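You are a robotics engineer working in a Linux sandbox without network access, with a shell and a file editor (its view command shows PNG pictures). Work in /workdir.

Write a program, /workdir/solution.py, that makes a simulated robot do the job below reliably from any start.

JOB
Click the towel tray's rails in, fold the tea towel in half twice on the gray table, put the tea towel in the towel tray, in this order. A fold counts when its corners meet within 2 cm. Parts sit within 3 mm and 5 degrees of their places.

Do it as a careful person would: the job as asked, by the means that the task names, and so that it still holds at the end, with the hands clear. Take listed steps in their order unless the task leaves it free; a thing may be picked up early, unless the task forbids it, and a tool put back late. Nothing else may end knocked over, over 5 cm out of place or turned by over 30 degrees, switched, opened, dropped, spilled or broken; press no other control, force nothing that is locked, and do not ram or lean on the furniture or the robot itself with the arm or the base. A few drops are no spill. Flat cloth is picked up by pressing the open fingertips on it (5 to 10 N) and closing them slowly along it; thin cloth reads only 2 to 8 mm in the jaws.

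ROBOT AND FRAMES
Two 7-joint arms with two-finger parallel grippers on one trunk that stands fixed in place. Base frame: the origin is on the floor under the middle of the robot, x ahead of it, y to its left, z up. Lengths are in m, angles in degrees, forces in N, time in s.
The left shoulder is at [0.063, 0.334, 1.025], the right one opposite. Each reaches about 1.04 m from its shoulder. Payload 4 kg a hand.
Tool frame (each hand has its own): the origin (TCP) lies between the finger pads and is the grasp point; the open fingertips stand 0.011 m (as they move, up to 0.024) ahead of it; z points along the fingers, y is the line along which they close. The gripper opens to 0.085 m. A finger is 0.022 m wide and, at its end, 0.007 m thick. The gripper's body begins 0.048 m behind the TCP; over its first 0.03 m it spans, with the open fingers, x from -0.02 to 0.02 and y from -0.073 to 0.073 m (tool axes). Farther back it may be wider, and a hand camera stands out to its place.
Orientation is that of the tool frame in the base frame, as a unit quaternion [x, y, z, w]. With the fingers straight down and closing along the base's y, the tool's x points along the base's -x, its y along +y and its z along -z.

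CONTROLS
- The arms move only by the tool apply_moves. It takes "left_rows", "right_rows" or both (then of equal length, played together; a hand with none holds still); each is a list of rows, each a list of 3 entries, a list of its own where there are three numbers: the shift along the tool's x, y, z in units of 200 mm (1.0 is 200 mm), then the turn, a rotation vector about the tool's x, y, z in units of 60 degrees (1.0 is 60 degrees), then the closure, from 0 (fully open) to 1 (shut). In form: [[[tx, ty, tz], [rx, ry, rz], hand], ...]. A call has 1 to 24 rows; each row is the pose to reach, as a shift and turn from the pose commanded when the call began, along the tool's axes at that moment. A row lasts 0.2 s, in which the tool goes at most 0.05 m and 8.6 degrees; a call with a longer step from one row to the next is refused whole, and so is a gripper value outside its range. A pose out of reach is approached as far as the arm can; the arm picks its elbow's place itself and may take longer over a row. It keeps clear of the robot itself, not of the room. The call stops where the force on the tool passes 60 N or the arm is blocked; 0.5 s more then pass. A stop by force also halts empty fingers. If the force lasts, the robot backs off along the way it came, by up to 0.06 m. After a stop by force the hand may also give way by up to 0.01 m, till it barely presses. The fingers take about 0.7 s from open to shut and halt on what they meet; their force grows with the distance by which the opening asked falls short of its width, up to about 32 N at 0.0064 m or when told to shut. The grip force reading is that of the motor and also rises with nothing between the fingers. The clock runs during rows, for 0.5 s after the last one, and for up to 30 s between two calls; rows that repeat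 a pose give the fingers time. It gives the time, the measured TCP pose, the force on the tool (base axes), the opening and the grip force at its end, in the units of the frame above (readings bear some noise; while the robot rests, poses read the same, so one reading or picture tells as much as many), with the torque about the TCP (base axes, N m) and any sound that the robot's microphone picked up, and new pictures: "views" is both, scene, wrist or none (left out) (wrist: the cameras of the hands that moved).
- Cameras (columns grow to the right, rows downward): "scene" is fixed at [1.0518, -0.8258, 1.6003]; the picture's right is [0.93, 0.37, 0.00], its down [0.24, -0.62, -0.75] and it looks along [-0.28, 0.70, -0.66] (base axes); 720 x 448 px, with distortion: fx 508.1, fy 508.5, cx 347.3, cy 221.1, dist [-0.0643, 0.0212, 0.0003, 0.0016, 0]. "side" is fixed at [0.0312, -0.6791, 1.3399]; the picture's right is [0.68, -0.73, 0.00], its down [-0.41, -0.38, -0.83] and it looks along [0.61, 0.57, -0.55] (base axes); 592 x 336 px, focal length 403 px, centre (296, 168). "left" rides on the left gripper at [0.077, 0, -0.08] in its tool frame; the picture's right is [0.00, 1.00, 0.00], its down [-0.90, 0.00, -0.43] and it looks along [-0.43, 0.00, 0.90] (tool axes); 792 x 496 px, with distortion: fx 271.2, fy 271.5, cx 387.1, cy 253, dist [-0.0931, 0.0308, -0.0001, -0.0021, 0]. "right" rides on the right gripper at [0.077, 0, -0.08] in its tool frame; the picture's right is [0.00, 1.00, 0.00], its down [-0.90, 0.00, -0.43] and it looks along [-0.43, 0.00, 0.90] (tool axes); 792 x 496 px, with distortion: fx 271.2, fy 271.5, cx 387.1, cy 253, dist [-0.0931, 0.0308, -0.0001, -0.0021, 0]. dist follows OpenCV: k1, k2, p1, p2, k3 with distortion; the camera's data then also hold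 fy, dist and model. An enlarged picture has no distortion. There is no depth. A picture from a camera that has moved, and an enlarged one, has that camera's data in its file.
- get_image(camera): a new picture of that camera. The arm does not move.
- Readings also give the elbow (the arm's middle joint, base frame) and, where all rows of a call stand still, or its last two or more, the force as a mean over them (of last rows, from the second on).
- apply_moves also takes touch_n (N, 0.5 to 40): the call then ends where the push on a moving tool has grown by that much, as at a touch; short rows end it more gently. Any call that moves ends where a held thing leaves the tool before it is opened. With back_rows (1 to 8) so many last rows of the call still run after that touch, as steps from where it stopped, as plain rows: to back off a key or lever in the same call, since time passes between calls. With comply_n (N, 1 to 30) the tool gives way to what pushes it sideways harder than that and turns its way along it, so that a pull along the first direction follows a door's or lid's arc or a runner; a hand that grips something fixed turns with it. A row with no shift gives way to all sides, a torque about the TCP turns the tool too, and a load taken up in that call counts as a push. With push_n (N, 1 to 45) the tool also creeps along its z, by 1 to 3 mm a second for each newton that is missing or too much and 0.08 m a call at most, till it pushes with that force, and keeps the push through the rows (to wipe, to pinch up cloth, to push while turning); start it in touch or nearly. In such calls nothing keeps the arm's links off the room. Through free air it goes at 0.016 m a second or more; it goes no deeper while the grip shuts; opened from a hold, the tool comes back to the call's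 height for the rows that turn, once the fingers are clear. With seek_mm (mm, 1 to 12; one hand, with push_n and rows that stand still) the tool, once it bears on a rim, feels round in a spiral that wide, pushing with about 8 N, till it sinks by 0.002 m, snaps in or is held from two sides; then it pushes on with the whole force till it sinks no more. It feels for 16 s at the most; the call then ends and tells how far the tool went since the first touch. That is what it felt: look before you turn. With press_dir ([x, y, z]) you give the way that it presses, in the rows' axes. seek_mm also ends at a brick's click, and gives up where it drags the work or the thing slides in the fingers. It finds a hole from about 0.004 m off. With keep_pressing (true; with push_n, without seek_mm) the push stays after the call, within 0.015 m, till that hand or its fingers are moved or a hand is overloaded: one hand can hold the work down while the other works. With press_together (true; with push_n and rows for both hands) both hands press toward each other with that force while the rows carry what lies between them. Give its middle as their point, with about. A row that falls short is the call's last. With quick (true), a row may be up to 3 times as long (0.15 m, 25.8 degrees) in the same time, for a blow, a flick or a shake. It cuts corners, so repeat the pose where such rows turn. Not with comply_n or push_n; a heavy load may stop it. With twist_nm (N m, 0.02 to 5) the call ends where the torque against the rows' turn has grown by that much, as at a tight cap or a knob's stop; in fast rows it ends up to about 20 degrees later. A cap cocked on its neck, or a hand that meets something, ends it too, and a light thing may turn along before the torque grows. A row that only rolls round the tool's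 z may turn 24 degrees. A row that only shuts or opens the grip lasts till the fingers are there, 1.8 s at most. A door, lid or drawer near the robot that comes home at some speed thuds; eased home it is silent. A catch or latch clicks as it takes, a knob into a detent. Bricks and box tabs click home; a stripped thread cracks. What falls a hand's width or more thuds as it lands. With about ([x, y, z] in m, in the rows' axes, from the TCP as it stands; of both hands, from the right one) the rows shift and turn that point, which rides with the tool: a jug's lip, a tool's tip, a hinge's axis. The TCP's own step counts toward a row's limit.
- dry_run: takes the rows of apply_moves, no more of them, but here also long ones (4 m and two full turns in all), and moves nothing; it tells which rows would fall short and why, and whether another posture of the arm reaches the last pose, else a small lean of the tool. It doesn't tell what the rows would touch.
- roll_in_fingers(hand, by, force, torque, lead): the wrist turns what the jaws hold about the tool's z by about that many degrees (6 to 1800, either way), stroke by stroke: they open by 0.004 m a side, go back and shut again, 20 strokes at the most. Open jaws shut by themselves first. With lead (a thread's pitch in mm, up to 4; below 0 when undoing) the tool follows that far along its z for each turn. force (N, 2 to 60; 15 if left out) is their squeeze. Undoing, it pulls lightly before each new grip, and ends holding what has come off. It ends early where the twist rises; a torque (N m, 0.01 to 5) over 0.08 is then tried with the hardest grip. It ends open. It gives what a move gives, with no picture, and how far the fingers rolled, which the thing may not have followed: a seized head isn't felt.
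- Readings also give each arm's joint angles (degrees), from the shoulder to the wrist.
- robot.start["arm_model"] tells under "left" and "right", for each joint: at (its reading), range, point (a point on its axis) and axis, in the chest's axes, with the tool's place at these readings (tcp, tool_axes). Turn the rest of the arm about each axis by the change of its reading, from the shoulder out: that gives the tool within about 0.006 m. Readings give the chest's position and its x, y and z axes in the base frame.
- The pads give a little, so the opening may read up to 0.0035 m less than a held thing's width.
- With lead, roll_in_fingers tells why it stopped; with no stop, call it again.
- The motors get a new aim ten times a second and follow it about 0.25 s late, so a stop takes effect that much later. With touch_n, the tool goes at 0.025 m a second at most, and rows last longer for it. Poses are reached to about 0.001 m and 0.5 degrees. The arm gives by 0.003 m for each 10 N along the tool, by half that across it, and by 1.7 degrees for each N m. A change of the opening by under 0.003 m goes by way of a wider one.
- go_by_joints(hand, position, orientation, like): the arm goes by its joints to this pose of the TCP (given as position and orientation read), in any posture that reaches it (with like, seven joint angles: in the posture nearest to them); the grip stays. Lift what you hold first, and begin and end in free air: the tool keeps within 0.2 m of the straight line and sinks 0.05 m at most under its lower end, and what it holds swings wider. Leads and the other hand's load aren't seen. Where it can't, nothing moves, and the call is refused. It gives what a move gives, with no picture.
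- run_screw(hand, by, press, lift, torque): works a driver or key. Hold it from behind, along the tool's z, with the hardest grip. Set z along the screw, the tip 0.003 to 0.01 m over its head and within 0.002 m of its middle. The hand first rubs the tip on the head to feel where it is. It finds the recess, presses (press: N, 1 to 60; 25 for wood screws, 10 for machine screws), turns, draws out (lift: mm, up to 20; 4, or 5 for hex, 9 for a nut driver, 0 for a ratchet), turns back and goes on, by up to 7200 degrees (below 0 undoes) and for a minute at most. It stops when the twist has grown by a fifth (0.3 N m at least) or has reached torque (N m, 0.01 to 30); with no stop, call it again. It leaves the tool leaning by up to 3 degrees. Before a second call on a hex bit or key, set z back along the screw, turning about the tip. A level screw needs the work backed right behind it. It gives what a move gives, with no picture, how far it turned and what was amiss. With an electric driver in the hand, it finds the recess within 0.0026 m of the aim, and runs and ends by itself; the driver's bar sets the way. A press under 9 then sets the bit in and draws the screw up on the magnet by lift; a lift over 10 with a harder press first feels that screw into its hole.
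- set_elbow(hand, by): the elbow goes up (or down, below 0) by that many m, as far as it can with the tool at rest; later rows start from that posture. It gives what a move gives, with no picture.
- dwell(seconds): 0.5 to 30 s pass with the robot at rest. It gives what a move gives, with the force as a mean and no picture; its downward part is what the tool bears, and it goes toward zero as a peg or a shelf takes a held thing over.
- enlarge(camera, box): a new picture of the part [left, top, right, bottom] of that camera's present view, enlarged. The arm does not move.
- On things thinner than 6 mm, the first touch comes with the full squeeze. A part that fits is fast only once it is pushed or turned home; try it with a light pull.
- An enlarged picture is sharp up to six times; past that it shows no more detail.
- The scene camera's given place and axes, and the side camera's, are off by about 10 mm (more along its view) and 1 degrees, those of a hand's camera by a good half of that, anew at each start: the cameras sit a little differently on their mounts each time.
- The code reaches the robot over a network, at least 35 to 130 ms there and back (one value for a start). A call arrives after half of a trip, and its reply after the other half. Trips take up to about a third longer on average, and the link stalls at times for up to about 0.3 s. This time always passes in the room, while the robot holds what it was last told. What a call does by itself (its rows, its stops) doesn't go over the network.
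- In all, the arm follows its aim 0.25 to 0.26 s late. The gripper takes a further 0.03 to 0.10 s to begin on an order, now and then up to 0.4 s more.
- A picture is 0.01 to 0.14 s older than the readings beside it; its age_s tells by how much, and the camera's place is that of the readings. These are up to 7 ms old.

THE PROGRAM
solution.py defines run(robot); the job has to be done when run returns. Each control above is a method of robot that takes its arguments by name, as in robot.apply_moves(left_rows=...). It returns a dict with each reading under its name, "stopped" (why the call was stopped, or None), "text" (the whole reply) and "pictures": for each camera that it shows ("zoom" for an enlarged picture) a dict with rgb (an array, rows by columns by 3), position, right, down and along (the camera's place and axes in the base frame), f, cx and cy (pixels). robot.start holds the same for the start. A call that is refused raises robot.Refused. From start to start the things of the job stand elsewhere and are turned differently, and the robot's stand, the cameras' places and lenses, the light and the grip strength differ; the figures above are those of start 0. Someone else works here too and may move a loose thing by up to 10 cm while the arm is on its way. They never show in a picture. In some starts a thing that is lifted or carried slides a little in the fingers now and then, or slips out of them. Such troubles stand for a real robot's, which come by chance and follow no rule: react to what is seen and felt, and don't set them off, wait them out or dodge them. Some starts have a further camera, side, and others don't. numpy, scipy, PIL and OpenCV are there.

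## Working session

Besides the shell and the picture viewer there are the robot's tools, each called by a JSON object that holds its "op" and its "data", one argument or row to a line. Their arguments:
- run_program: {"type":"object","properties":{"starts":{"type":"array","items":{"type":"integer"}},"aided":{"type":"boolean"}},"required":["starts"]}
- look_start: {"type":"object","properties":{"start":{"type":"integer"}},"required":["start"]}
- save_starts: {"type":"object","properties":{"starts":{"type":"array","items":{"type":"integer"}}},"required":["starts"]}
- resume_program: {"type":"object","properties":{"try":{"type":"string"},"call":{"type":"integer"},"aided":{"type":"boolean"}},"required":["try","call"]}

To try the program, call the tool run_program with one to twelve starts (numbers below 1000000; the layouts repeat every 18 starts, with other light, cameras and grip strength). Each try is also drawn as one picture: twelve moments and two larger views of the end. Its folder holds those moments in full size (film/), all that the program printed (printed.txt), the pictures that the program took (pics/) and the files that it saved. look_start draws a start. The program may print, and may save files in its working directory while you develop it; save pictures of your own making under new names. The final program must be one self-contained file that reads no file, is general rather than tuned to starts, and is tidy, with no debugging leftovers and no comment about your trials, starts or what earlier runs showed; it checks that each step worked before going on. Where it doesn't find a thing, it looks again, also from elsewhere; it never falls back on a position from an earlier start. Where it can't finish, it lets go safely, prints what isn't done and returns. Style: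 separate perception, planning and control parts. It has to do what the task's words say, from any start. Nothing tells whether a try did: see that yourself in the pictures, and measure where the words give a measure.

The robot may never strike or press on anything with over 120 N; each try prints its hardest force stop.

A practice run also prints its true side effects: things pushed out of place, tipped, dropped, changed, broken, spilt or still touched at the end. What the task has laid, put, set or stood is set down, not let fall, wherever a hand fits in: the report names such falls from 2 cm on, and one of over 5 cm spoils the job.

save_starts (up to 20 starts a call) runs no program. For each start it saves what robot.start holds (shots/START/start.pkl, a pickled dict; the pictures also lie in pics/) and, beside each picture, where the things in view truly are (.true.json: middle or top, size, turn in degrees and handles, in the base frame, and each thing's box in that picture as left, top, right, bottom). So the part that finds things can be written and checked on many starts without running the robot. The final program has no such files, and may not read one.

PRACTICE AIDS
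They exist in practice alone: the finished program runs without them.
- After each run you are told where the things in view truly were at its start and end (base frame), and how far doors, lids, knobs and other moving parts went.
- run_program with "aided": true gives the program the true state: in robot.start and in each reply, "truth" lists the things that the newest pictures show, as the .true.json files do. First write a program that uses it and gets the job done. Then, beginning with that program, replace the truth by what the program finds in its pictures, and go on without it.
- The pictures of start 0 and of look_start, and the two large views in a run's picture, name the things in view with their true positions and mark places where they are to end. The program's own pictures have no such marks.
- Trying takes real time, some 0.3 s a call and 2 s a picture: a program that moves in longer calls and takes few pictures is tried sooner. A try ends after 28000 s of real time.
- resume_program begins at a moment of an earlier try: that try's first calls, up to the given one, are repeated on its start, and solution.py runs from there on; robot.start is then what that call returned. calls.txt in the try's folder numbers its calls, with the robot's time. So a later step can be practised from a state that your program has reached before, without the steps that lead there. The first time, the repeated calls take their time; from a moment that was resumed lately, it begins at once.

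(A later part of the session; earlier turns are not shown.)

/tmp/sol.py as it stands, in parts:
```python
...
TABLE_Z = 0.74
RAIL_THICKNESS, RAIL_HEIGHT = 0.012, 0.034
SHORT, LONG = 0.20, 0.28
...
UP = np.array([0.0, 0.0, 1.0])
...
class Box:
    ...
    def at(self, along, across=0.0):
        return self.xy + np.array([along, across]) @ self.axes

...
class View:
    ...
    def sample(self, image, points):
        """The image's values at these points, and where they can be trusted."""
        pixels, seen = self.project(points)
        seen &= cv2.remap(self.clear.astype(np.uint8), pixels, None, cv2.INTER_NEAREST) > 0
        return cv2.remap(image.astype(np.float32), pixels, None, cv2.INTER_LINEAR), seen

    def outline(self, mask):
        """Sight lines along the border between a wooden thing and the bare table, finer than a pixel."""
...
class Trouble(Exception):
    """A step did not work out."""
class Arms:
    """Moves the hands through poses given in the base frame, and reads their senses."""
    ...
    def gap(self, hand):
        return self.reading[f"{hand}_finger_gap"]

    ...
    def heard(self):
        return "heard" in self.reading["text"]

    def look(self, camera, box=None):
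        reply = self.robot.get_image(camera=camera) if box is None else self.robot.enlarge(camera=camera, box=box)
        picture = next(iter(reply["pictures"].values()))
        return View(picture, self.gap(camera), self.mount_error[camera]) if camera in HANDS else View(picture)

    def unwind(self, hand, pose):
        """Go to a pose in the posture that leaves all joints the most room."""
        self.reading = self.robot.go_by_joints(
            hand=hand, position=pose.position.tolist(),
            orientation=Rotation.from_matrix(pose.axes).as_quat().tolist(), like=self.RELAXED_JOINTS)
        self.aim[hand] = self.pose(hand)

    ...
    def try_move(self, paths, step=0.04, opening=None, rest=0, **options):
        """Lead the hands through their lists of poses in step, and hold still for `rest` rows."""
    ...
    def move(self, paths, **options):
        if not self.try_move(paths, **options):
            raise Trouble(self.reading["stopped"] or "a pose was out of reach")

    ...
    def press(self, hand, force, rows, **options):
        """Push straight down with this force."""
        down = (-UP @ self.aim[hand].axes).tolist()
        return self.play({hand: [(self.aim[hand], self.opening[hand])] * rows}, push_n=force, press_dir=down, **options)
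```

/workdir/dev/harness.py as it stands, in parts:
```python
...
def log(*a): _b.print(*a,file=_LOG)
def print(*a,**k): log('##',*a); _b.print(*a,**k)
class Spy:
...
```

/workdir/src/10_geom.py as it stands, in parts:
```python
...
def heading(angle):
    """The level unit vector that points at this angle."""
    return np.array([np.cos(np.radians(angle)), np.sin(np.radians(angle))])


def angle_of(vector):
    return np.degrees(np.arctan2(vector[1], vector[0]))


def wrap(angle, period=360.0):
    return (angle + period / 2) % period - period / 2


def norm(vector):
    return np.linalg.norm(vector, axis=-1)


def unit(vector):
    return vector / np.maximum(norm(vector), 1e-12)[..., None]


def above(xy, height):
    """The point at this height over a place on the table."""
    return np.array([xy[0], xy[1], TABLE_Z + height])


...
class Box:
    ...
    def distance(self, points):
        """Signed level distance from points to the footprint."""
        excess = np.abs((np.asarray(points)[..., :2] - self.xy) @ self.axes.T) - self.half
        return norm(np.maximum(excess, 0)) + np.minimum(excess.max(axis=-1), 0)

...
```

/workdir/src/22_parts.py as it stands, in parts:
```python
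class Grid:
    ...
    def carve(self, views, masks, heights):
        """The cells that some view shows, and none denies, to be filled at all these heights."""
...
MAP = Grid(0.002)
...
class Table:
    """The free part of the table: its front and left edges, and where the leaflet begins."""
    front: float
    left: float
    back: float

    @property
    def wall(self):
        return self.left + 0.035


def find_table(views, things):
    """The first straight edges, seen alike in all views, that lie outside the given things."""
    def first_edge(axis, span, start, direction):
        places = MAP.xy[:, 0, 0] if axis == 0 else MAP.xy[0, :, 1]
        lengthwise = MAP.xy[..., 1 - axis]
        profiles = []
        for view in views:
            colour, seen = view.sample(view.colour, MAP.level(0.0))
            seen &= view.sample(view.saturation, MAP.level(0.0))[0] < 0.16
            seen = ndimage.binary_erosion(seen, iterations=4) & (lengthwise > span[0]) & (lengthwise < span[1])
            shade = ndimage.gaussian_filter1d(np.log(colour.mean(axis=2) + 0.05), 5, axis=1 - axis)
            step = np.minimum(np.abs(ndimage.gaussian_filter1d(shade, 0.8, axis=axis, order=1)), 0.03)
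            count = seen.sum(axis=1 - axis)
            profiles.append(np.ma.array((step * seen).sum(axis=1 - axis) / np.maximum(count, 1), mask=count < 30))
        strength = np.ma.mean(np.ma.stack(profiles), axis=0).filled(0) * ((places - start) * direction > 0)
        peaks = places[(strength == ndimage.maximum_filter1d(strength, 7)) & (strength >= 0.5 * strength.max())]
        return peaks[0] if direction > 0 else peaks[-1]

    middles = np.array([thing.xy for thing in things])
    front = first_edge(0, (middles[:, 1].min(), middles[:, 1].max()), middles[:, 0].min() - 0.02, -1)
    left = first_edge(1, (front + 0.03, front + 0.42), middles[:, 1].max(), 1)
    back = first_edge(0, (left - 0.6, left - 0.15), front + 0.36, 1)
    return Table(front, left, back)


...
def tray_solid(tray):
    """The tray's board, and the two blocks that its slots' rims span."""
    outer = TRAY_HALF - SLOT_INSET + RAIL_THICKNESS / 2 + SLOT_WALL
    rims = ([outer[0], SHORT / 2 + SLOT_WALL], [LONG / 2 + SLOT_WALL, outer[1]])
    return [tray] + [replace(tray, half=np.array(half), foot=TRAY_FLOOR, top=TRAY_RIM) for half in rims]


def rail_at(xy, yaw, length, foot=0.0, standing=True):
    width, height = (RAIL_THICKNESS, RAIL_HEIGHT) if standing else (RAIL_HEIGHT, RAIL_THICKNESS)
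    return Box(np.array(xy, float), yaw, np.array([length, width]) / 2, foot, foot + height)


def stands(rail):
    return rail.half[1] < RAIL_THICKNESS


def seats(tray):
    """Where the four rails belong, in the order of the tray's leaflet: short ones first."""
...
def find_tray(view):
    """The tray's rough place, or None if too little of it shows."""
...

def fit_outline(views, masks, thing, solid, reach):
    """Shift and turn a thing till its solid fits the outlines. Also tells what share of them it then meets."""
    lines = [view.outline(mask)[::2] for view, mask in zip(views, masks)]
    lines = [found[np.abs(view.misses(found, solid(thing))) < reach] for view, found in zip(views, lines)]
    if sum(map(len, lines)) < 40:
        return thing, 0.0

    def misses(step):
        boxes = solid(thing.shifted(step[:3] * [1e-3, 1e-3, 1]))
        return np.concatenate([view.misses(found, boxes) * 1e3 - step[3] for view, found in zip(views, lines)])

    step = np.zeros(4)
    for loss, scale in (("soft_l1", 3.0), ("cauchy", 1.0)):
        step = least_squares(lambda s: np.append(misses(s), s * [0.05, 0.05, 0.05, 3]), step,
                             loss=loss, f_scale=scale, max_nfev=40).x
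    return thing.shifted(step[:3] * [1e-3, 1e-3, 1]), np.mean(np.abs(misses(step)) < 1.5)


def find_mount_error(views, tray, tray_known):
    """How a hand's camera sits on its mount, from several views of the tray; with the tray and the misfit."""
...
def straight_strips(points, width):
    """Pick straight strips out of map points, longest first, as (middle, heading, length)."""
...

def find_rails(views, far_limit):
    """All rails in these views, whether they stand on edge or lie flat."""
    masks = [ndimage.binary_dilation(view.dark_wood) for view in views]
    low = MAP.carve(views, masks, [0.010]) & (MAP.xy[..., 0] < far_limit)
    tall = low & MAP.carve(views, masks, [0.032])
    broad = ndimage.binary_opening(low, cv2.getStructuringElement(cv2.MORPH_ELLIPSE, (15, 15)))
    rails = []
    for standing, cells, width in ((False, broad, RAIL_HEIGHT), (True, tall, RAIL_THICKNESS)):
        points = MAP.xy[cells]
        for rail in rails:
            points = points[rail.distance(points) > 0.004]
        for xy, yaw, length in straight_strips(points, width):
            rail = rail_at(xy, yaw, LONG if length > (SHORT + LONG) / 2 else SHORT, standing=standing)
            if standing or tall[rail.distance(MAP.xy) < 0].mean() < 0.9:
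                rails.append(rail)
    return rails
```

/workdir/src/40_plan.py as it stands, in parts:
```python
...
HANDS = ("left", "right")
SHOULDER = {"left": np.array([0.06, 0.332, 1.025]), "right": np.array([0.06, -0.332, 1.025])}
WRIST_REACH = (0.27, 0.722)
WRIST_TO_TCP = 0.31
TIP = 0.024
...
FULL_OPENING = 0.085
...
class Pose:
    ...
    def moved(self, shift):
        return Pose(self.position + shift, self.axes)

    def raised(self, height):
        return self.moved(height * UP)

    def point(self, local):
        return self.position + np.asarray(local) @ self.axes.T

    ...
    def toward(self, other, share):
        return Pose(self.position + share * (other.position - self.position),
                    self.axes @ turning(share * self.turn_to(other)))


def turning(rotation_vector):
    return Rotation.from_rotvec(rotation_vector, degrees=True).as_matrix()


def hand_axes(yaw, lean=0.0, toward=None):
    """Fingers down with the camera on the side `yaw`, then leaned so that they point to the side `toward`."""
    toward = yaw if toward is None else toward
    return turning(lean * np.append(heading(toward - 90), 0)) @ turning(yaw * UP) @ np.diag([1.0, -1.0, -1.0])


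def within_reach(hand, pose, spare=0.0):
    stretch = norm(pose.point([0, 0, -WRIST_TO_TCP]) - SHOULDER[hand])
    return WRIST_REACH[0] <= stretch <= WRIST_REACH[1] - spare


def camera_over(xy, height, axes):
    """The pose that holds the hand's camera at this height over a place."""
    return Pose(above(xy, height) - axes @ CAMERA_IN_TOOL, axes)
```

View /workdir/v/m.png

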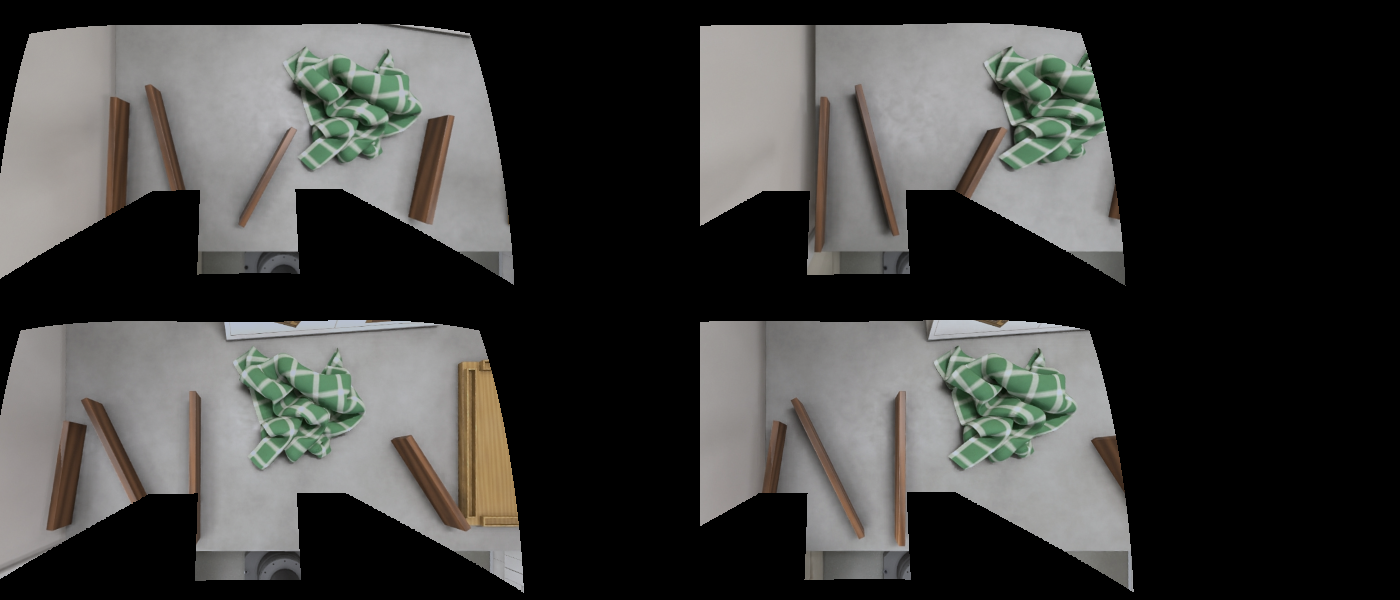

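```bash
cd /workdir; python - <<'E'
s=open('src/22_parts.py').read()
s=s.replace('''    """The free part of the table: its front and left edges, and where the leaflet begins."""
    front: float
    left: float
    back: float
''','''    """The part of the table to work on, from its front and left edges."""
    front: float
    left: float

    @property
    def back(self):
        return self.front + 0.44

    @property
    def right(self):
        return self.left - 1.085
''').replace("self.left + 0.035","self.left + 0.03")
s=s.replace("""    back = first_edge(0, (left - 0.6, left - 0.15), front + 0.36, 1)
    return Table(front, left, back)""","    return Table(front, left)")
s=s.replace('''def fit_outline(views, masks, thing, solid, reach):''','def fit_outline(views, lines, thing, solid, reach):').replace("    lines = [view.outline(mask)[::2] for view, mask in zip(views, masks)]\n","")
s=s[:s.index("def find_rails")]+'''def overlap(rail, other):
    return np.mean(other.distance([rail.at(along) for along in np.linspace(-1, 1, 11) * rail.half[0]]) < 0.006)


def find_rails(views, far_limit):
    """All rails in these views, whether they stand on edge or lie flat."""
    masks = [ndimage.binary_dilation(view.dark_wood) for view in views]
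    lines = [view.outline(view.dark_wood)[::2] for view in views]
    low = MAP.carve(views, masks, [0.010]) & (MAP.xy[..., 0] < far_limit)
    tall = low & MAP.carve(views, masks, [0.032])
    broad = ndimage.binary_opening(low, cv2.getStructuringElement(cv2.MORPH_ELLIPSE, (13, 13)))
    fits = []
    for standing, cells, width in ((False, broad, RAIL_HEIGHT), (True, tall, RAIL_THICKNESS)):
        for xy, yaw, length in straight_strips(MAP.xy[cells], width):
            rail = rail_at(xy, yaw, LONG if length > (SHORT + LONG) / 2 else SHORT, standing=standing)
            fits.append(fit_outline(views, lines, rail, lambda box: [box], 0.009))
    rails = []
    for rail, _ in sorted(fits, key=lambda fit: -fit[1]):
        if all(overlap(rail, other) < 0.5 for other in rails):
            rails.append(rail)
    return rails


'''
open('src/22_parts.py','w').write(s)
E
cat >> src/40_plan.py <<'E'
def hand_hull(pose, opening):
    """Points on the outside of the knuckles, the camera and the wrist."""
    knuckle = 0.062 + 0.13 * opening
    return pose.point([[x, side * y, z] for side in (-1, 1) for x, y, z in (
        (0.02, knuckle, -0.048), (-0.02, knuckle, -0.048), (0.1, 0.03, -0.075), (0.06, 0.03, -0.06),
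        (-0.06, 0.03, -0.11), (0.08, 0.05, -0.16), (-0.05, 0.05, -0.16), (0.05, 0.06, -0.33), (-0.05, 0.06, -0.33))])


def usable(hand, pose, table, opening=0.0, spare=0.0):
    """Whether the arm reaches this pose without winding up its wrist or meeting the wall."""
    twist = wrap(angle_of(pose.axes[:, 1]) + 90 - angle_of(pose.position - SHOULDER[hand]))
    return within_reach(hand, pose, spare) and abs(twist) < 135 and hand_hull(pose, opening)[:, 1].max() < table.wall


def viewing_pose(hand, xy, height, table=None, yaw=0.0):
    """A pose whose camera looks down on a place, from as nearly above it as the arm and the wall allow."""
    outward = angle_of(xy - SHOULDER[hand][:2])
    for shortfall in np.arange(0, 0.4, 0.01):
        axes = turning(min(200 * shortfall, 15) * np.append(heading(outward - 90), 0)) @ hand_axes(yaw, 18)
        pose = camera_over(xy - shortfall * heading(outward), height, axes)
        if table is not None:
            pose = pose.moved([0, min(0, table.wall - 0.02 - hand_hull(pose, FULL_OPENING)[:, 1].max()), 0])
        if within_reach(hand, pose, 0.01):
            break
    return pose


def parking_pose(hand):
    return Pose(np.array([0.52, 0.33 if hand == "left" else -0.45, 1.05]), hand_axes(0, 25))


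@dataclass(frozen=True)
class RailGrip:
    """How a hand holds a rail: where along it, leaning along it, and rolled away from the wall at the pick."""
    hand: str
    yaw: float
    shift: float
    lean: float
    roll: float
    opening: float

    def pose(self, rail):
        height = 0.038 if stands(rail) else 0.0255 + 0.004 * abs(np.sin(np.radians(self.lean)))
        return Pose(above(rail.at(self.shift), rail.foot + height), hand_axes(rail.yaw, self.lean))

    def pick_pose(self, rail):
        pose = self.pose(replace(rail, yaw=self.yaw))
        foot, turn = above(rail.xy, rail.foot), turning(self.roll * np.append(heading(self.yaw), 0))
        return Pose(foot + turn @ (pose.position - foot), turn @ pose.axes)

    def poses_at(self, place, table):
        """The usable poses that put the rail at this place, either way round, least twisted first."""
        yaws = sorted((wrap(place.yaw), wrap(place.yaw + 180)), key=lambda yaw: abs(yaw - wrap(self.yaw)))
        poses = [self.pose(replace(place, yaw=yaw)) for yaw in yaws]
        return [pose for pose in poses if usable(self.hand, pose, table, self.opening)
                and within_reach(self.hand, pose.raised(0.05))]


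def rail_grips(hand, rail, neighbours, table, shifts=(0, -0.02, 0.02, -0.04, 0.04, -0.07, 0.07)):
    """The ways for this hand to take a rail, plainest first."""
    grips = []
    for flip, shift, lean, roll, play in itertools.product(
            (0, 180), shifts, (0, 10, -10, 20, 30, 40), (0, 20, -20), (0.011, 0.007, 0.004)):
        if roll and (play < 0.01 or not stands(rail)):
            continue
        grip = RailGrip(hand, wrap(rail.yaw + flip), shift, lean, roll, 2 * (rail.half[1] + (0.014 if roll else play)))
        pose = grip.pick_pose(rail)
        fingers = pose.point([[x, side * (grip.opening / 2 + y), z] for x in (-0.012, 0.012) for side in (-1, 1)
                              for y in (0, 0.008) for z in (0, TIP)])
        room = min([other.distance(fingers).min() for other in neighbours] + [0.006])
        if room > 0 and usable(hand, pose, table, grip.opening) and within_reach(hand, pose.raised(0.05)):
            cost = abs(lean) / 10 + 60 * abs(shift) + abs(roll) / 4 + abs(grip.yaw) / 150 - 150 * play - 600 * room
            grips.append((cost, grip))
    return [grip for _, grip in sorted(grips, key=lambda entry: entry[0])]


def resting_places(length, occupied, table, near):
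    """Free places where a rail can stand within the right hand's plain reach, roomiest first."""
    room = ndimage.distance_transform_edt(~occupied) * MAP.cell
    places = []
    for x, y, yaw in itertools.product(np.arange(0.05, 0.26, 0.015), np.arange(-0.26, 0.13, 0.02), range(-90, 90, 15)):
        place = rail_at([table.front + x, y], yaw, length)
        line = np.array([place.at(along) for along in np.linspace(-0.5, 0.5, 9) * length])
        clearance = min(room[MAP.index(line)].min(), room[MAP.index(place.xy)] - 0.015,
                        line[:, 0].min() - table.front + 0.005, 0.06)
        if clearance > 0.015 and within_reach("right", Pose(above(place.xy, 0.09), hand_axes(0)), 0.005):
            places.append((0.03 * norm(place.xy - near) - clearance, place))
    return [place for _, place in sorted(places, key=lambda entry: entry[0])]


def carrying_lift(start, goal, length, heights):
    """How far a rail must be lifted to pass over all that stands between two poses."""
    passed = np.zeros(heights.shape, bool)
    for share in np.linspace(0, 1, 40):
        pose = start.toward(goal, share)
        along = heading(angle_of(pose.axes[:, 1]) + 90)
        passed[MAP.index(pose.position[:2] + np.outer(np.linspace(-0.7, 0.7, 30) * length, along))] = True
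    return heights[ndimage.maximum_filter(passed, 15)].max() + 0.02


E
cat > src/70_bench.py <<'E'
# ---------------------------------------------------------------------------------------------
# The job
# ---------------------------------------------------------------------------------------------

class Bench:
    """Takes the cameras round the table and keeps what they found."""

    FREE_HEIGHT = TABLE_Z + 0.11

    def __init__(self, arms):
        self.arms = arms
        self.table = None
        self.tray = None
        self.rails = []
        self.cloth = np.zeros(MAP.xy.shape[:2], bool)

    def travel(self, goals, opening=None, rest=0):
        """Take empty hands to their goals, over everything on the table."""
        paths = {}
        for hand, goal in goals.items():
            start = self.arms.aim[hand]
            ends = [drawn_in(hand, pose.raised(max(0, self.FREE_HEIGHT - pose.position[2]))) for pose in (start, goal)]
            paths[hand] = [*swing(hand, *ends), goal]
        self.arms.move(paths, step=0.045, opening=opening, rest=rest)

    def park(self, *hands):
        goals = {hand: parking_pose(hand) for hand in hands
                 if norm(self.arms.aim[hand].position - parking_pose(hand).position) > 0.02}
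        if goals:
            self.travel(goals)

    def view_from(self, hand, pose):
        self.travel({hand: pose}, opening=FULL_OPENING, rest=3)
        return self.arms.look(hand)

    def prepare(self):
        """Find the tray, and learn from it how the hands' cameras sit."""
        for hand in HANDS:
            self.arms.unwind(hand, Pose(np.array([0.58, 0.25 if hand == "left" else -0.33, 1.04]), hand_axes(0, 25)))
        for _ in range(3):
            if self._calibrate():
                return
        raise Trouble("the tray could not be measured")

    def _calibrate(self):
        self.park("left")
        self.locate_tray(afresh=True)
        stations = {"right": [((-0.01, 0.14), 0), ((0, 0.12), 90), ((-0.02, 0), 0), ((0, -0.1), -90), ((-0.01, -0.14), 0)],
                    "left": [((-0.02, 0.3), 0), ((-0.02, 0.08), -80), ((-0.03, 0.1), 0)]}
        for hand, offsets in stations.items():
            views = [self.view_from(hand, viewing_pose(hand, self.tray.xy + offset, 0.265, yaw=yaw))
                     for offset, yaw in offsets]
            error, tray, misfit = find_mount_error(views, self.tray, tray_known=hand == "left")
            if misfit > 0.0012 or norm(error[:3]) > 0.025:
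                return False
            self.arms.mount_error[hand] = error
            if hand == "right":
                self.tray = tray
                self.park(hand)
        return True

    def locate_tray(self, afresh=False):
        """Measure the tray from above; look for it from elsewhere if it is not where it was."""
        for attempt in range(5):
            if attempt or afresh:
                sight = self.arms.look("scene") if attempt < 2 else \
                    self.view_from("right", viewing_pose("right", np.array([0.66, 0.2 * attempt - 0.85]), 0.42))
                self.tray = find_tray(sight) or self.tray
            if self.tray is not None:
                view = self.view_from("right", viewing_pose("right", self.tray.xy - [0.02, 0], 0.27))
                rough = find_tray(view)
                if rough is not None:
                    centred = norm(rough.xy - self.tray.xy) < 0.04
                    self.tray, quality = fit_outline([view], [view.outline(view.light_wood)], rough, tray_solid, 0.03)
                    if centred and (quality > 0.6 or afresh):
                        return view
        raise Trouble("the tray was not found")

    def survey(self):
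        """Look over the whole table for the rails and the towel."""
        self.park("left")
        views = [self.locate_tray()]
        views.append(self.view_from("right", viewing_pose("right", np.array([0.68, self.tray.xy[1] + 0.2]), 0.33)))
        self.park("right")
        views += [self.view_from("left", viewing_pose("left", np.array([0.68, y]), 0.33, self.table))
                  for y in (0.0, 0.2, 0.37)]
        self.rails = find_rails(views, self.table.back if self.table else 0.93)
        self.table = self.table or find_table(views, self.rails + [self.tray])
        self.cloth = ndimage.binary_fill_holes(ndimage.binary_closing(
            MAP.carve(views, [ndimage.maximum_filter(view.greenness, 9) > 0.5 for view in views], [0.01]), iterations=4))

    def heights(self, without=None):
        """How high things stand on the map."""
        heights = np.where(self.cloth, 0.06, 0.0)
        for box in tray_solid(self.tray) + [rail for rail in self.rails if rail is not without]:
            heights = np.maximum(heights, box.top * (box.distance(MAP.xy) < 0))
        return heights


E
cat >> src/40_plan.py <<'E'
def drawn_in(hand, pose):
    """The pose, shifted toward the shoulder as far as is needed to reach it."""
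    arm = pose.point([0, 0, -WRIST_TO_TCP]) - SHOULDER[hand]
    return pose.moved(-np.append(unit(arm[:2]), 0) * 1.05 * max(0, norm(arm) - WRIST_REACH[1]))


def swing(hand, start, goal):
    """Poses from start to goal that turn the wrist through its middle range and stay within reach."""
    yaws = [wrap(angle_of(pose.axes[:, 1]) + 90) for pose in (start, goal)]
    level = [Pose(pose.position, pose.axes @ turning(yaw * UP)) for pose, yaw in zip((start, goal), yaws)]
    poses = []
    for share in (0.25, 0.5, 0.75):
        pose = level[0].toward(level[1], share)
        poses.append(drawn_in(hand, Pose(pose.position, pose.axes @ turning(-np.interp(share, [0, 1], yaws) * UP))))
    return [start, *poses, goal]


E
cat > src/72_rails.py <<'E'
class TrayAssembly:
    """Clicks the four rails into the tray. The right hand fits them; the left one fetches those out of its reach."""

    ATTEMPTS = 12

    def __init__(self, bench):
        self.bench, self.arms = bench, bench.arms
        self.fitted = set()
        self.held = None

    def run(self):
        self.bench.survey()
        home = self.bench.tray.xy
        for _ in range(self.ATTEMPTS):
            try:
                for index in range(4):
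                    if index not in self.fitted:
                        self._fit(index)
                self._slide_tray(home)
                self._check_seats(self.bench.locate_tray())
                return
            except Trouble as trouble:
                print(f"Rails: {trouble}; looking again.")
                self.let_go()
                self.bench.survey()
        raise Trouble(f"only {len(self.fitted)} of the 4 rails are in")

    def let_go(self):
        """Put a rail that is still in a hand back where it was taken, and lift the hands."""
        if self.held and self._holds(*self.held):
            grip, rail = self.held
            try:
                self._set_down(grip, rail, grip.pose(replace(rail, yaw=grip.yaw)))
            except Trouble:
                self._lower_and_open(grip, self.arms.aim[grip.hand].position[2] - TABLE_Z - TIP)
        self.held = None
        for hand in HANDS:
            if self.arms.opening[hand] == 0:
                self.arms.grip([hand], self.arms.gap(hand) + 0.016)
        self.bench.park(*HANDS)

    def _check_seats(self, view):
        lost = {index for index in self.fitted if not shows_rail(view, seats(self.bench.tray)[index])}
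        self.fitted -= lost
        if lost:
            raise Trouble("a rail is no longer in its slot")

    def _loose_rails(self):
        taken = [seats(self.bench.tray)[index] for index in self.fitted]
        return [rail for rail in self.bench.rails if all(overlap(rail, seat) < 0.5 for seat in taken)]

    def _grips(self, hand, rail, **options):
        neighbours = [other for other in self.bench.rails if other is not rail]
        return rail_grips(hand, rail, neighbours, self.bench.table, **options)

    def _fitting_grip(self, rail, seat):
        """A grip of the right hand that can take the rail straight to its seat, if there is one."""
        grips = self._grips("right", rail, shifts=[0]) if stands(rail) else []
        return next((grip for grip in grips if abs(grip.lean) <= 20 and not grip.roll
                     and grip.poses_at(seat, self.bench.table)), None)

    def _fit(self, index):
        bench = self.bench
        bench.park("left")
        self._check_seats(bench.locate_tray())
        if self.fitted:
            self._slide_tray(bench.tray.xy + shift_into_reach(seats(bench.tray)[index]))
        seat = seats(bench.tray)[index]
        fitting = [rail for rail in self._loose_rails() if rail.length == seat.length]
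        if not fitting:
            raise Trouble("a rail was not found")
        rail = min(fitting, key=lambda rail: rail.xy[1])
        if self._fitting_grip(rail, seat) is None:
            rail = self._fetch(rail)
        bench.park("left")
        bench.locate_tray()
        seat = seats(bench.tray)[index]
        rail = self._inspect("right", rail)
        grip = self._fitting_grip(rail, seat)
        if grip is None:
            raise Trouble("the rail stands out of reach")
        self._pick(grip, rail)
        self._click_in(grip, rail, seat)
        self.fitted.add(index)

    def _inspect(self, hand, rail):
        """Measure a rail from close above, just before taking it."""
        bench = self.bench
        for _ in range(3):
            grips = self._grips(hand, rail)
            yaw = grips[0].yaw if grips else 0.0
            view = bench.view_from(hand, viewing_pose(hand, rail.xy, 0.05 + 0.75 * rail.length, bench.table, yaw))
            fitted, quality = fit_outline([view], [view.outline(view.dark_wood)], rail, lambda box: [box], 0.009)
            if shows_rail(view, fitted) and quality > 0.6:
                bench.rails = [fitted if other is rail else other for other in bench.rails]
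                return fitted
            raise Trouble("the rail is not where it was seen")

    def _holds(self, grip, rail):
        return abs(self.arms.gap(grip.hand) - 2 * rail.half[1]) < 0.005

    def _pick(self, grip, rail):
        arms, hand, pose = self.arms, grip.hand, grip.pick_pose(rail)
        arms.grip([hand], grip.opening)
        self.bench.travel({hand: pose.raised(0.04)})
        arms.place(hand, pose.raised(0.028))
        if not arms.try_move({hand: [pose]}, step=0.005, touch_n=4):
            arms.move({hand: [pose.raised(0.06)]})
            raise Trouble("the fingers met something on the way down to a rail")
        arms.place(hand, pose)
        arms.grip([hand], 0.0, rows=5)
        self.held = grip, rail
        if not self._holds(grip, rail):
            raise Trouble("the fingers missed the rail")
        self.bench.rails = [other for other in self.bench.rails if other is not rail]

    def _carry(self, grip, rail, goal, hover):
        """Carry the held rail, as low as the things on the way allow, to just over its goal."""
        hand, start = grip.hand, self.arms.aim[grip.hand]
        level = grip.pose(replace(rail, foot=carrying_lift(start, goal, rail.length, self.bench.heights()))).position[2]
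        lifted, over = (drawn_in(hand, pose.raised(max(level - pose.position[2], hover))) for pose in (start, goal))
        clear = lifted.moved([0, min(0, self.bench.table.wall - 0.18 - lifted.position[1]), 0])
        self.arms.move({hand: [lifted, *swing(hand, drawn_in(hand, clear), over)]}, step=0.035)
        if not self._holds(grip, rail):
            raise Trouble("the rail slipped out of the fingers")
        self.arms.place(hand, goal.raised(hover), step=0.02)

    def _set_down(self, grip, rail, goal):
        self._carry(grip, rail, goal, 0.025)
        self._lower_and_open(grip, 0.032)

    def _lower_and_open(self, grip, depth):
        arms, hand = self.arms, grip.hand
        arms.try_move({hand: [arms.aim[hand].raised(-depth)]}, step=0.004, touch_n=4)
        self._open_and_rise(grip)

    def _open_and_rise(self, grip):
        self.arms.grip([grip.hand], max(grip.opening, 0.03), rows=4)
        self.held = None
        self.arms.move({grip.hand: [self.arms.aim[grip.hand].raised(0.045)]}, step=0.025)

    def _fetch(self, rail):
        """Stand a rail where the right hand can take it squarely."""
        bench = self.bench
        hand = next((hand for hand in sorted(HANDS, key=lambda hand: norm(rail.xy - SHOULDER[hand][:2]))
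                     if self._grips(hand, rail)), None)
        if hand is None:
            raise Trouble("no hand can get at a rail")
        bench.park(other_hand(hand))
        rail = self._inspect(hand, rail)
        places = resting_places(rail.length, bench.heights(without=rail) > 0, bench.table, rail.xy)
        for grip, place in itertools.product(self._grips(hand, rail)[:20], places):
            for goal in grip.poses_at(place, bench.table):
                self._pick(grip, rail)
                self._set_down(grip, rail, goal)
                bench.rails.append(place)
                return place
        raise Trouble("there is no free place to stand a rail")

    def _click_in(self, grip, rail, seat):
        arms, hand = self.arms, grip.hand
        goal = grip.poses_at(seat, self.bench.table)[0]
        self._carry(grip, rail, goal, 0.016)
        arms.try_move({hand: [goal]}, step=0.002, touch_n=3)
        clicked = arms.heard()
        log('touch', (arms.pose(hand).position-goal.position)*1000)
        if not clicked:
            arms.press(hand, 16, rows=6, seek_mm=4)
            clicked = arms.heard()
        log('pressed', (arms.pose(hand).position-goal.position)*1000)
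        if not (clicked and self._holds(grip, rail)):
            raise Trouble("the rail did not click in")
        arms.move({hand: [arms.pose(hand)]})
        self._open_and_rise(grip)
        self.bench.rails.append(seat)

    def _slide_tray(self, xy):
        """Slide the tray over the table by its nearest rail, and press that rail home once more."""
        arms, bench = self.arms, self.bench
        shift = xy - bench.tray.xy
        if norm(shift) < 0.005:
            return
        handle = min((seats(bench.tray)[index] for index in self.fitted), key=lambda seat: seat.xy[0])
        grip = rail_grips("right", handle, [], bench.table)[0]
        loose = self._loose_rails()
        self._pick(grip, handle)
        self.held = None
        arms.try_move({"right": [arms.aim["right"].moved(np.append(shift, 0))]}, step=0.005, touch_n=12)
        arms.press("right", 14, rows=4)
        arms.move({"right": [arms.pose("right")]})
        self._open_and_rise(grip)
        bench.tray = replace(bench.tray, xy=xy)
        bench.rails = loose + [seats(bench.tray)[index] for index in self.fitted]


E
cat >> src/40_plan.py <<'E'
def other_hand(hand):
    return HANDS[1 - HANDS.index(hand)]


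def shift_into_reach(seat):
    """How the tray must slide for the right hand to come straight down on this seat."""
    for pull in np.arange(0, 0.25, 0.01):
        if within_reach("right", Pose(above(seat.xy - [pull, 0], 0.1), hand_axes(0)), 0.006 if pull else 0.001):
            break
    return np.array([-pull, 0.0])


E
cat >> src/22_parts.py <<'E'
def shows_rail(view, rail):
    """Whether the view has dark wood all along the top of this rail."""
    line = np.array([[above(rail.at(along), rail.top - 0.003) for along in np.linspace(-0.93, 0.93, 60) * rail.half[0]]])
    dark, seen = view.sample(view.dark_wood, line)
    return seen.sum() > 10 and dark[seen].mean() > 0.85


E
cat > dev/t_rails.py <<'E'
def run(robot):
    robot=Spy(robot); a=Arms(robot); b=Bench(a)
    b.prepare(); log(a.mount_error)
    TrayAssembly(b).run()
    b.park(*HANDS)
    import pickle; pickle.dump((a.mount_error,(b.table.front,b.table.left),(b.tray.xy,b.tray.yaw)),open('state.pkl','wb'))
E
./mk < dev/t_rails.py
```

```text
(no output)
```

{"op": "run_program", "data": {
  "starts": [0,3,4,6],
  "aided": true
}}

```text
start 0: the program ran to its end; ended at 442 s after 234 calls; force stops 0; side effects: none; picture: runs/010_start0/film.png
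truly, at the start (base frame, m): long rail middle [0.654, 0.44, 0.757], turned 83.0 degrees; long rail middle [0.771, 0.302, 0.757], turned -82.0 degrees; short rail middle [0.769, 0.366, 0.757], turned 4.0 degrees; short rail middle [0.687, -0.14, 0.757], turned 24.0 degrees; tea towel middle [0.777, 0.104, 0.758], its own corners [[0.686, 0.204, 0.741], [0.706, 0.049, 0.741], [0.901, 0.025, 0.742], [0.873, 0.233, 0.742]], 23% lying open; gray table top [0.845, 0.025, 0.74], turned -90.0 degrees; towel tray top [0.71, -0.35, 0.749], turned -90.0 degrees; door lever middle [0.339, 0.622, 1.021], turned to -0.0 degrees (shut 0.0, open 40.0)
truly, at the end (base frame, m): long rail middle [0.709, -0.227, 0.766], turned -91.0 degrees; long rail middle [0.706, -0.477, 0.766], turned -91.0 degrees; short rail middle [0.857, -0.354, 0.766], turned 89.0 degrees; short rail middle [0.557, -0.35, 0.766], turned 89.0 degrees; tea towel middle [0.777, 0.104, 0.758], its own corners [[0.686, 0.204, 0.741], [0.706, 0.049, 0.741], [0.901, 0.025, 0.742], [0.873, 0.233, 0.742]], 23% lying open; gray table top [0.845, 0.025, 0.74], turned -90.0 degrees; towel tray top [0.707, -0.352, 0.749], turned -91.0 degrees; door lever middle [0.339, 0.622, 1.021], turned to -0.0 degrees (shut 0.0, open 40.0); towel tray middle [0.707, -0.352, 0.747], turned -91.0 degrees
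truly, parts that move: door lever turns from 0 (shut) to 40 (open) degrees: -0 at the start, -0 to -0 on the way, -0 at the end

start 3: the program crashed; ended at 705 s after 399 calls; force stops 0; side effects: none; picture: runs/010_start3/film.png
truly, at the start (base frame, m): long rail middle [0.654, 0.45, 0.757], turned -92.0 degrees; long rail middle [0.679, 0.349, 0.757], turned -76.0 degrees; short rail middle [0.649, 0.167, 0.757], turned -29.0 degrees; short rail middle [0.662, -0.143, 0.757], turned 168.0 degrees; tea towel middle [0.777, 0.004, 0.758], its own corners [[0.686, 0.104, 0.741], [0.706, -0.051, 0.741], [0.901, -0.075, 0.742], [0.873, 0.133, 0.742]], 23% lying open; gray table top [0.845, -0.075, 0.74], turned -90.0 degrees; towel tray top [0.71, -0.45, 0.749], turned -90.0 degrees; door lever middle [0.339, 0.522, 1.021], turned to -0.0 degrees (shut 0.0, open 40.0)
truly, at the end (base frame, m): long rail middle [0.654, 0.45, 0.757], turned -92.0 degrees; long rail middle [0.593, 0.12, 0.746], turned 51.0 degrees; short rail middle [0.747, -0.452, 0.766], turned -90.0 degrees; short rail middle [0.447, -0.451, 0.766], turned 90.0 degrees; tea towel middle [0.777, 0.004, 0.758], its own corners [[0.686, 0.104, 0.741], [0.706, -0.051, 0.741], [0.901, -0.075, 0.742], [0.873, 0.133, 0.742]], 23% lying open; gray table top [0.845, -0.075, 0.74], turned -90.0 degrees; towel tray top [0.597, -0.451, 0.749], turned -90.0 degrees; towel tray middle [0.597, -0.451, 0.747], turned -90.0 degrees; door lever middle [0.339, 0.522, 1.021], turned to -0.0 degrees (shut 0.0, open 40.0)
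truly, parts that move: door lever turns from 0 (shut) to 40 (open) degrees: -0 at the start, -0 to -0 on the way, -0 at the end
de); the commanded pose is now the measured one; looking again.
Rails: stopped in row 11 (left hand): the arm was blocked; the commanded pose is now the measured one; looking again.
Traceback (most recent call last):
  File "solution.py", line 821, in run
    self._fit(index)
    ~~~~~~~~~^^^^^^^
  File "solution.py", line 877, in _fit
    rail = self._fetch(rail)
  File "solution.py", line 953, in _fetch
    rail = self._inspect(hand, rail)
  File "solution.py", line 895, in _inspect
    view = bench.view_from(hand, viewing_pose(hand, rail.xy, 0.05 + 0.75 * rail.length, bench.table, yaw))
  File "solution.py", line 737, in view_from
    self.travel({hand: pose}, opening=FULL_OPENING, rest=3)
    ~~~~~~~~~~~^^^^^^^^^^^^^^^^^^^^^^^^^^^^^^^^^^^^^^^^^^^^
  File "solution.py", line 728, in travel
    self.arms.move(paths, step=0.045, opening=opening, rest=rest)
    ~~~~~~~~~~~~~~^^^^^^^^^^^^^^^^^^^^^^^^^^^^^^^^^^^^^^^^^^^^^^^
  File "solution.py", line 681, in move
    raise Trouble(self.reading["stopped"] or "a pose was out of reach")
<run_path>.Trouble: stopped in row 11 (left hand): the arm was blocked; the commanded pose is now the measured one

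During handling of the above exception, another exception occurred:

Traceback (most recent call last):
  File "solution.py", line 1042, in run
    TrayAssembly(b).run()
    ~~~~~~~~~~~~~~~~~~~^^
  File "solution.py", line 828, in run
    self.bench.survey()
    ~~~~~~~~~~~~~~~~~^^
  File "solution.py", line 789, in survey
    views += [self.view_from("left", viewing_pose("left", np.array([0.68, y]), 0.33, self.table))
              ~~~~~~~~~~~~~~^^^^^^^^^^^^^^^^^^^^^^^^^^^^^^^^^^^^^^^^^^^^^^^^^^^^^^^^^^^^^^^^^^^^^
  File "solution.py", line 737, in view_from
    self.travel({hand: pose}, opening=FULL_OPENING, rest=3)
    ~~~~~~~~~~~^^^^^^^^^^^^^^^^^^^^^^^^^^^^^^^^^^^^^^^^^^^^
  File "solution.py", line 728, in travel
    self.arms.move(paths, step=0.045, opening=opening, rest=rest)
    ~~~~~~~~~~~~~~^^^^^^^^^^^^^^^^^^^^^^^^^^^^^^^^^^^^^^^^^^^^^^^
  File "solution.py", line 681, in move
    raise Trouble(self.reading["stopped"] or "a pose was out of reach")
<run_path>.Trouble: stopped in row 7 (left hand): the arm was blocked (upper arm on something outside); the commanded pose is now the measured one

start 4: the program crashed; ended at 448 s after 255 calls; force stops 0; side effects: none; picture: runs/010_start4/film.png
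truly, at the start (base frame, m): long rail middle [0.662, 0.304, 0.757], turned 90.0 degrees; long rail middle [0.663, 0.438, 0.757], turned -64.0 degrees; short rail middle [0.65, 0.546, 0.757], turned -9.0 degrees; short rail middle [0.636, -0.14, 0.757], turned -147.0 degrees; tea towel middle [0.777, 0.104, 0.758], its own corners [[0.686, 0.204, 0.741], [0.706, 0.049, 0.741], [0.901, 0.025, 0.742], [0.873, 0.233, 0.742]], 23% lying open; gray table top [0.845, 0.025, 0.74], turned -90.0 degrees; towel tray top [0.71, -0.35, 0.749], turned -90.0 degrees; door lever middle [0.339, 0.622, 1.021], turned to -0.0 degrees (shut 0.0, open 40.0); towel tray middle [0.71, -0.35, 0.747], turned -90.0 degrees
truly, at the end (base frame, m): long rail middle [0.662, 0.304, 0.757], turned 90.0 degrees; long rail middle [0.663, 0.438, 0.757], turned -64.0 degrees; short rail middle [0.65, 0.546, 0.757], turned -9.0 degrees; short rail middle [0.458, -0.351, 0.766], turned -90.0 degrees; tea towel middle [0.777, 0.104, 0.758], its own corners [[0.686, 0.204, 0.741], [0.706, 0.049, 0.741], [0.901, 0.025, 0.742], [0.873, 0.233, 0.742]], 23% lying open; gray table top [0.845, 0.025, 0.74], turned -90.0 degrees; towel tray top [0.608, -0.351, 0.749], turned -90.0 degrees; towel tray middle [0.608, -0.351, 0.747], turned -90.0 degrees; door lever middle [0.339, 0.622, 1.021], turned to -0.0 degrees (shut 0.0, open 40.0)
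truly, parts that move: door lever turns from 0 (shut) to 40 (open) degrees: -0 at the start, -0 to -0 on the way, -0 at the end
Rails: no hand can get at a rail; looking again.
Rails: no hand can get at a rail; looking again.
Rails: no hand can get at a rail; looking again.
Rails: no hand can get at a rail; looking again.
Rails: no hand can get at a rail; looking again.
Rails: no hand can get at a rail; looking again.
Rails: no hand can get at a rail; looking again.
Rails: no hand can get at a rail; looking again.
Rails: no hand can get at a rail; looking again.
Rails: no hand can get at a rail; looking again.
Rails: no hand can get at a rail; looking again.
Rails: no hand can get at a rail; looking again.
Traceback (most recent call last):
  File "solution.py", line 1042, in run
    TrayAssembly(b).run()
    ~~~~~~~~~~~~~~~~~~~^^
  File "solution.py", line 829, in run
    raise Trouble(f"only {len(self.fitted)} of the 4 rails are in")
<run_path>.Trouble: only 1 of the 4 rails are in

start 6: the program ran to its end; ended at 497 s after 264 calls; force stops 0; side effects: none; picture: runs/010_start6/film.png
truly, at the start (base frame, m): long rail middle [0.741, 0.465, 0.757], turned -94.0 degrees; long rail middle [0.693, 0.347, 0.757], turned -94.0 degrees; short rail middle [0.657, 0.509, 0.757], turned -177.0 degrees; short rail middle [0.714, -0.13, 0.757], turned 175.0 degrees; tea towel middle [0.745, 0.076, 0.759], its own corners [[0.638, 0.166, 0.741], [0.664, 0.018, 0.741], [0.866, -0.026, 0.741], [0.804, 0.213, 0.741]], 24% lying open; gray table top [0.845, 0.025, 0.74], turned -90.0 degrees; towel tray top [0.71, -0.35, 0.749], turned -90.0 degrees; door lever middle [0.339, 0.622, 1.021], turned to -0.0 degrees (shut 0.0, open 40.0)
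truly, at the end (base frame, m): long rail middle [0.707, -0.226, 0.766], turned 91.0 degrees; long rail middle [0.71, -0.476, 0.766], turned 91.0 degrees; short rail middle [0.858, -0.349, 0.766], turned -89.0 degrees; short rail middle [0.558, -0.354, 0.766], turned 91.0 degrees; tea towel middle [0.745, 0.076, 0.759], its own corners [[0.638, 0.166, 0.741], [0.664, 0.018, 0.741], [0.866, -0.026, 0.741], [0.804, 0.213, 0.741]], 24% lying open; gray table top [0.845, 0.025, 0.74], turned -90.0 degrees; towel tray top [0.708, -0.351, 0.749], turned -89.0 degrees; door lever middle [0.339, 0.622, 1.021], turned to -0.0 degrees (shut 0.0, open 40.0); towel tray middle [0.708, -0.351, 0.747], turned -89.0 degrees
truly, parts that move: door lever turns from 0 (shut) to 40 (open) degrees: -0 at the start, -0 to -0 on the way, -0 at the end
Rails: stopped in row 12 (right hand): the held thing left the tool; the commanded pose is now the measured one; looking again.
```

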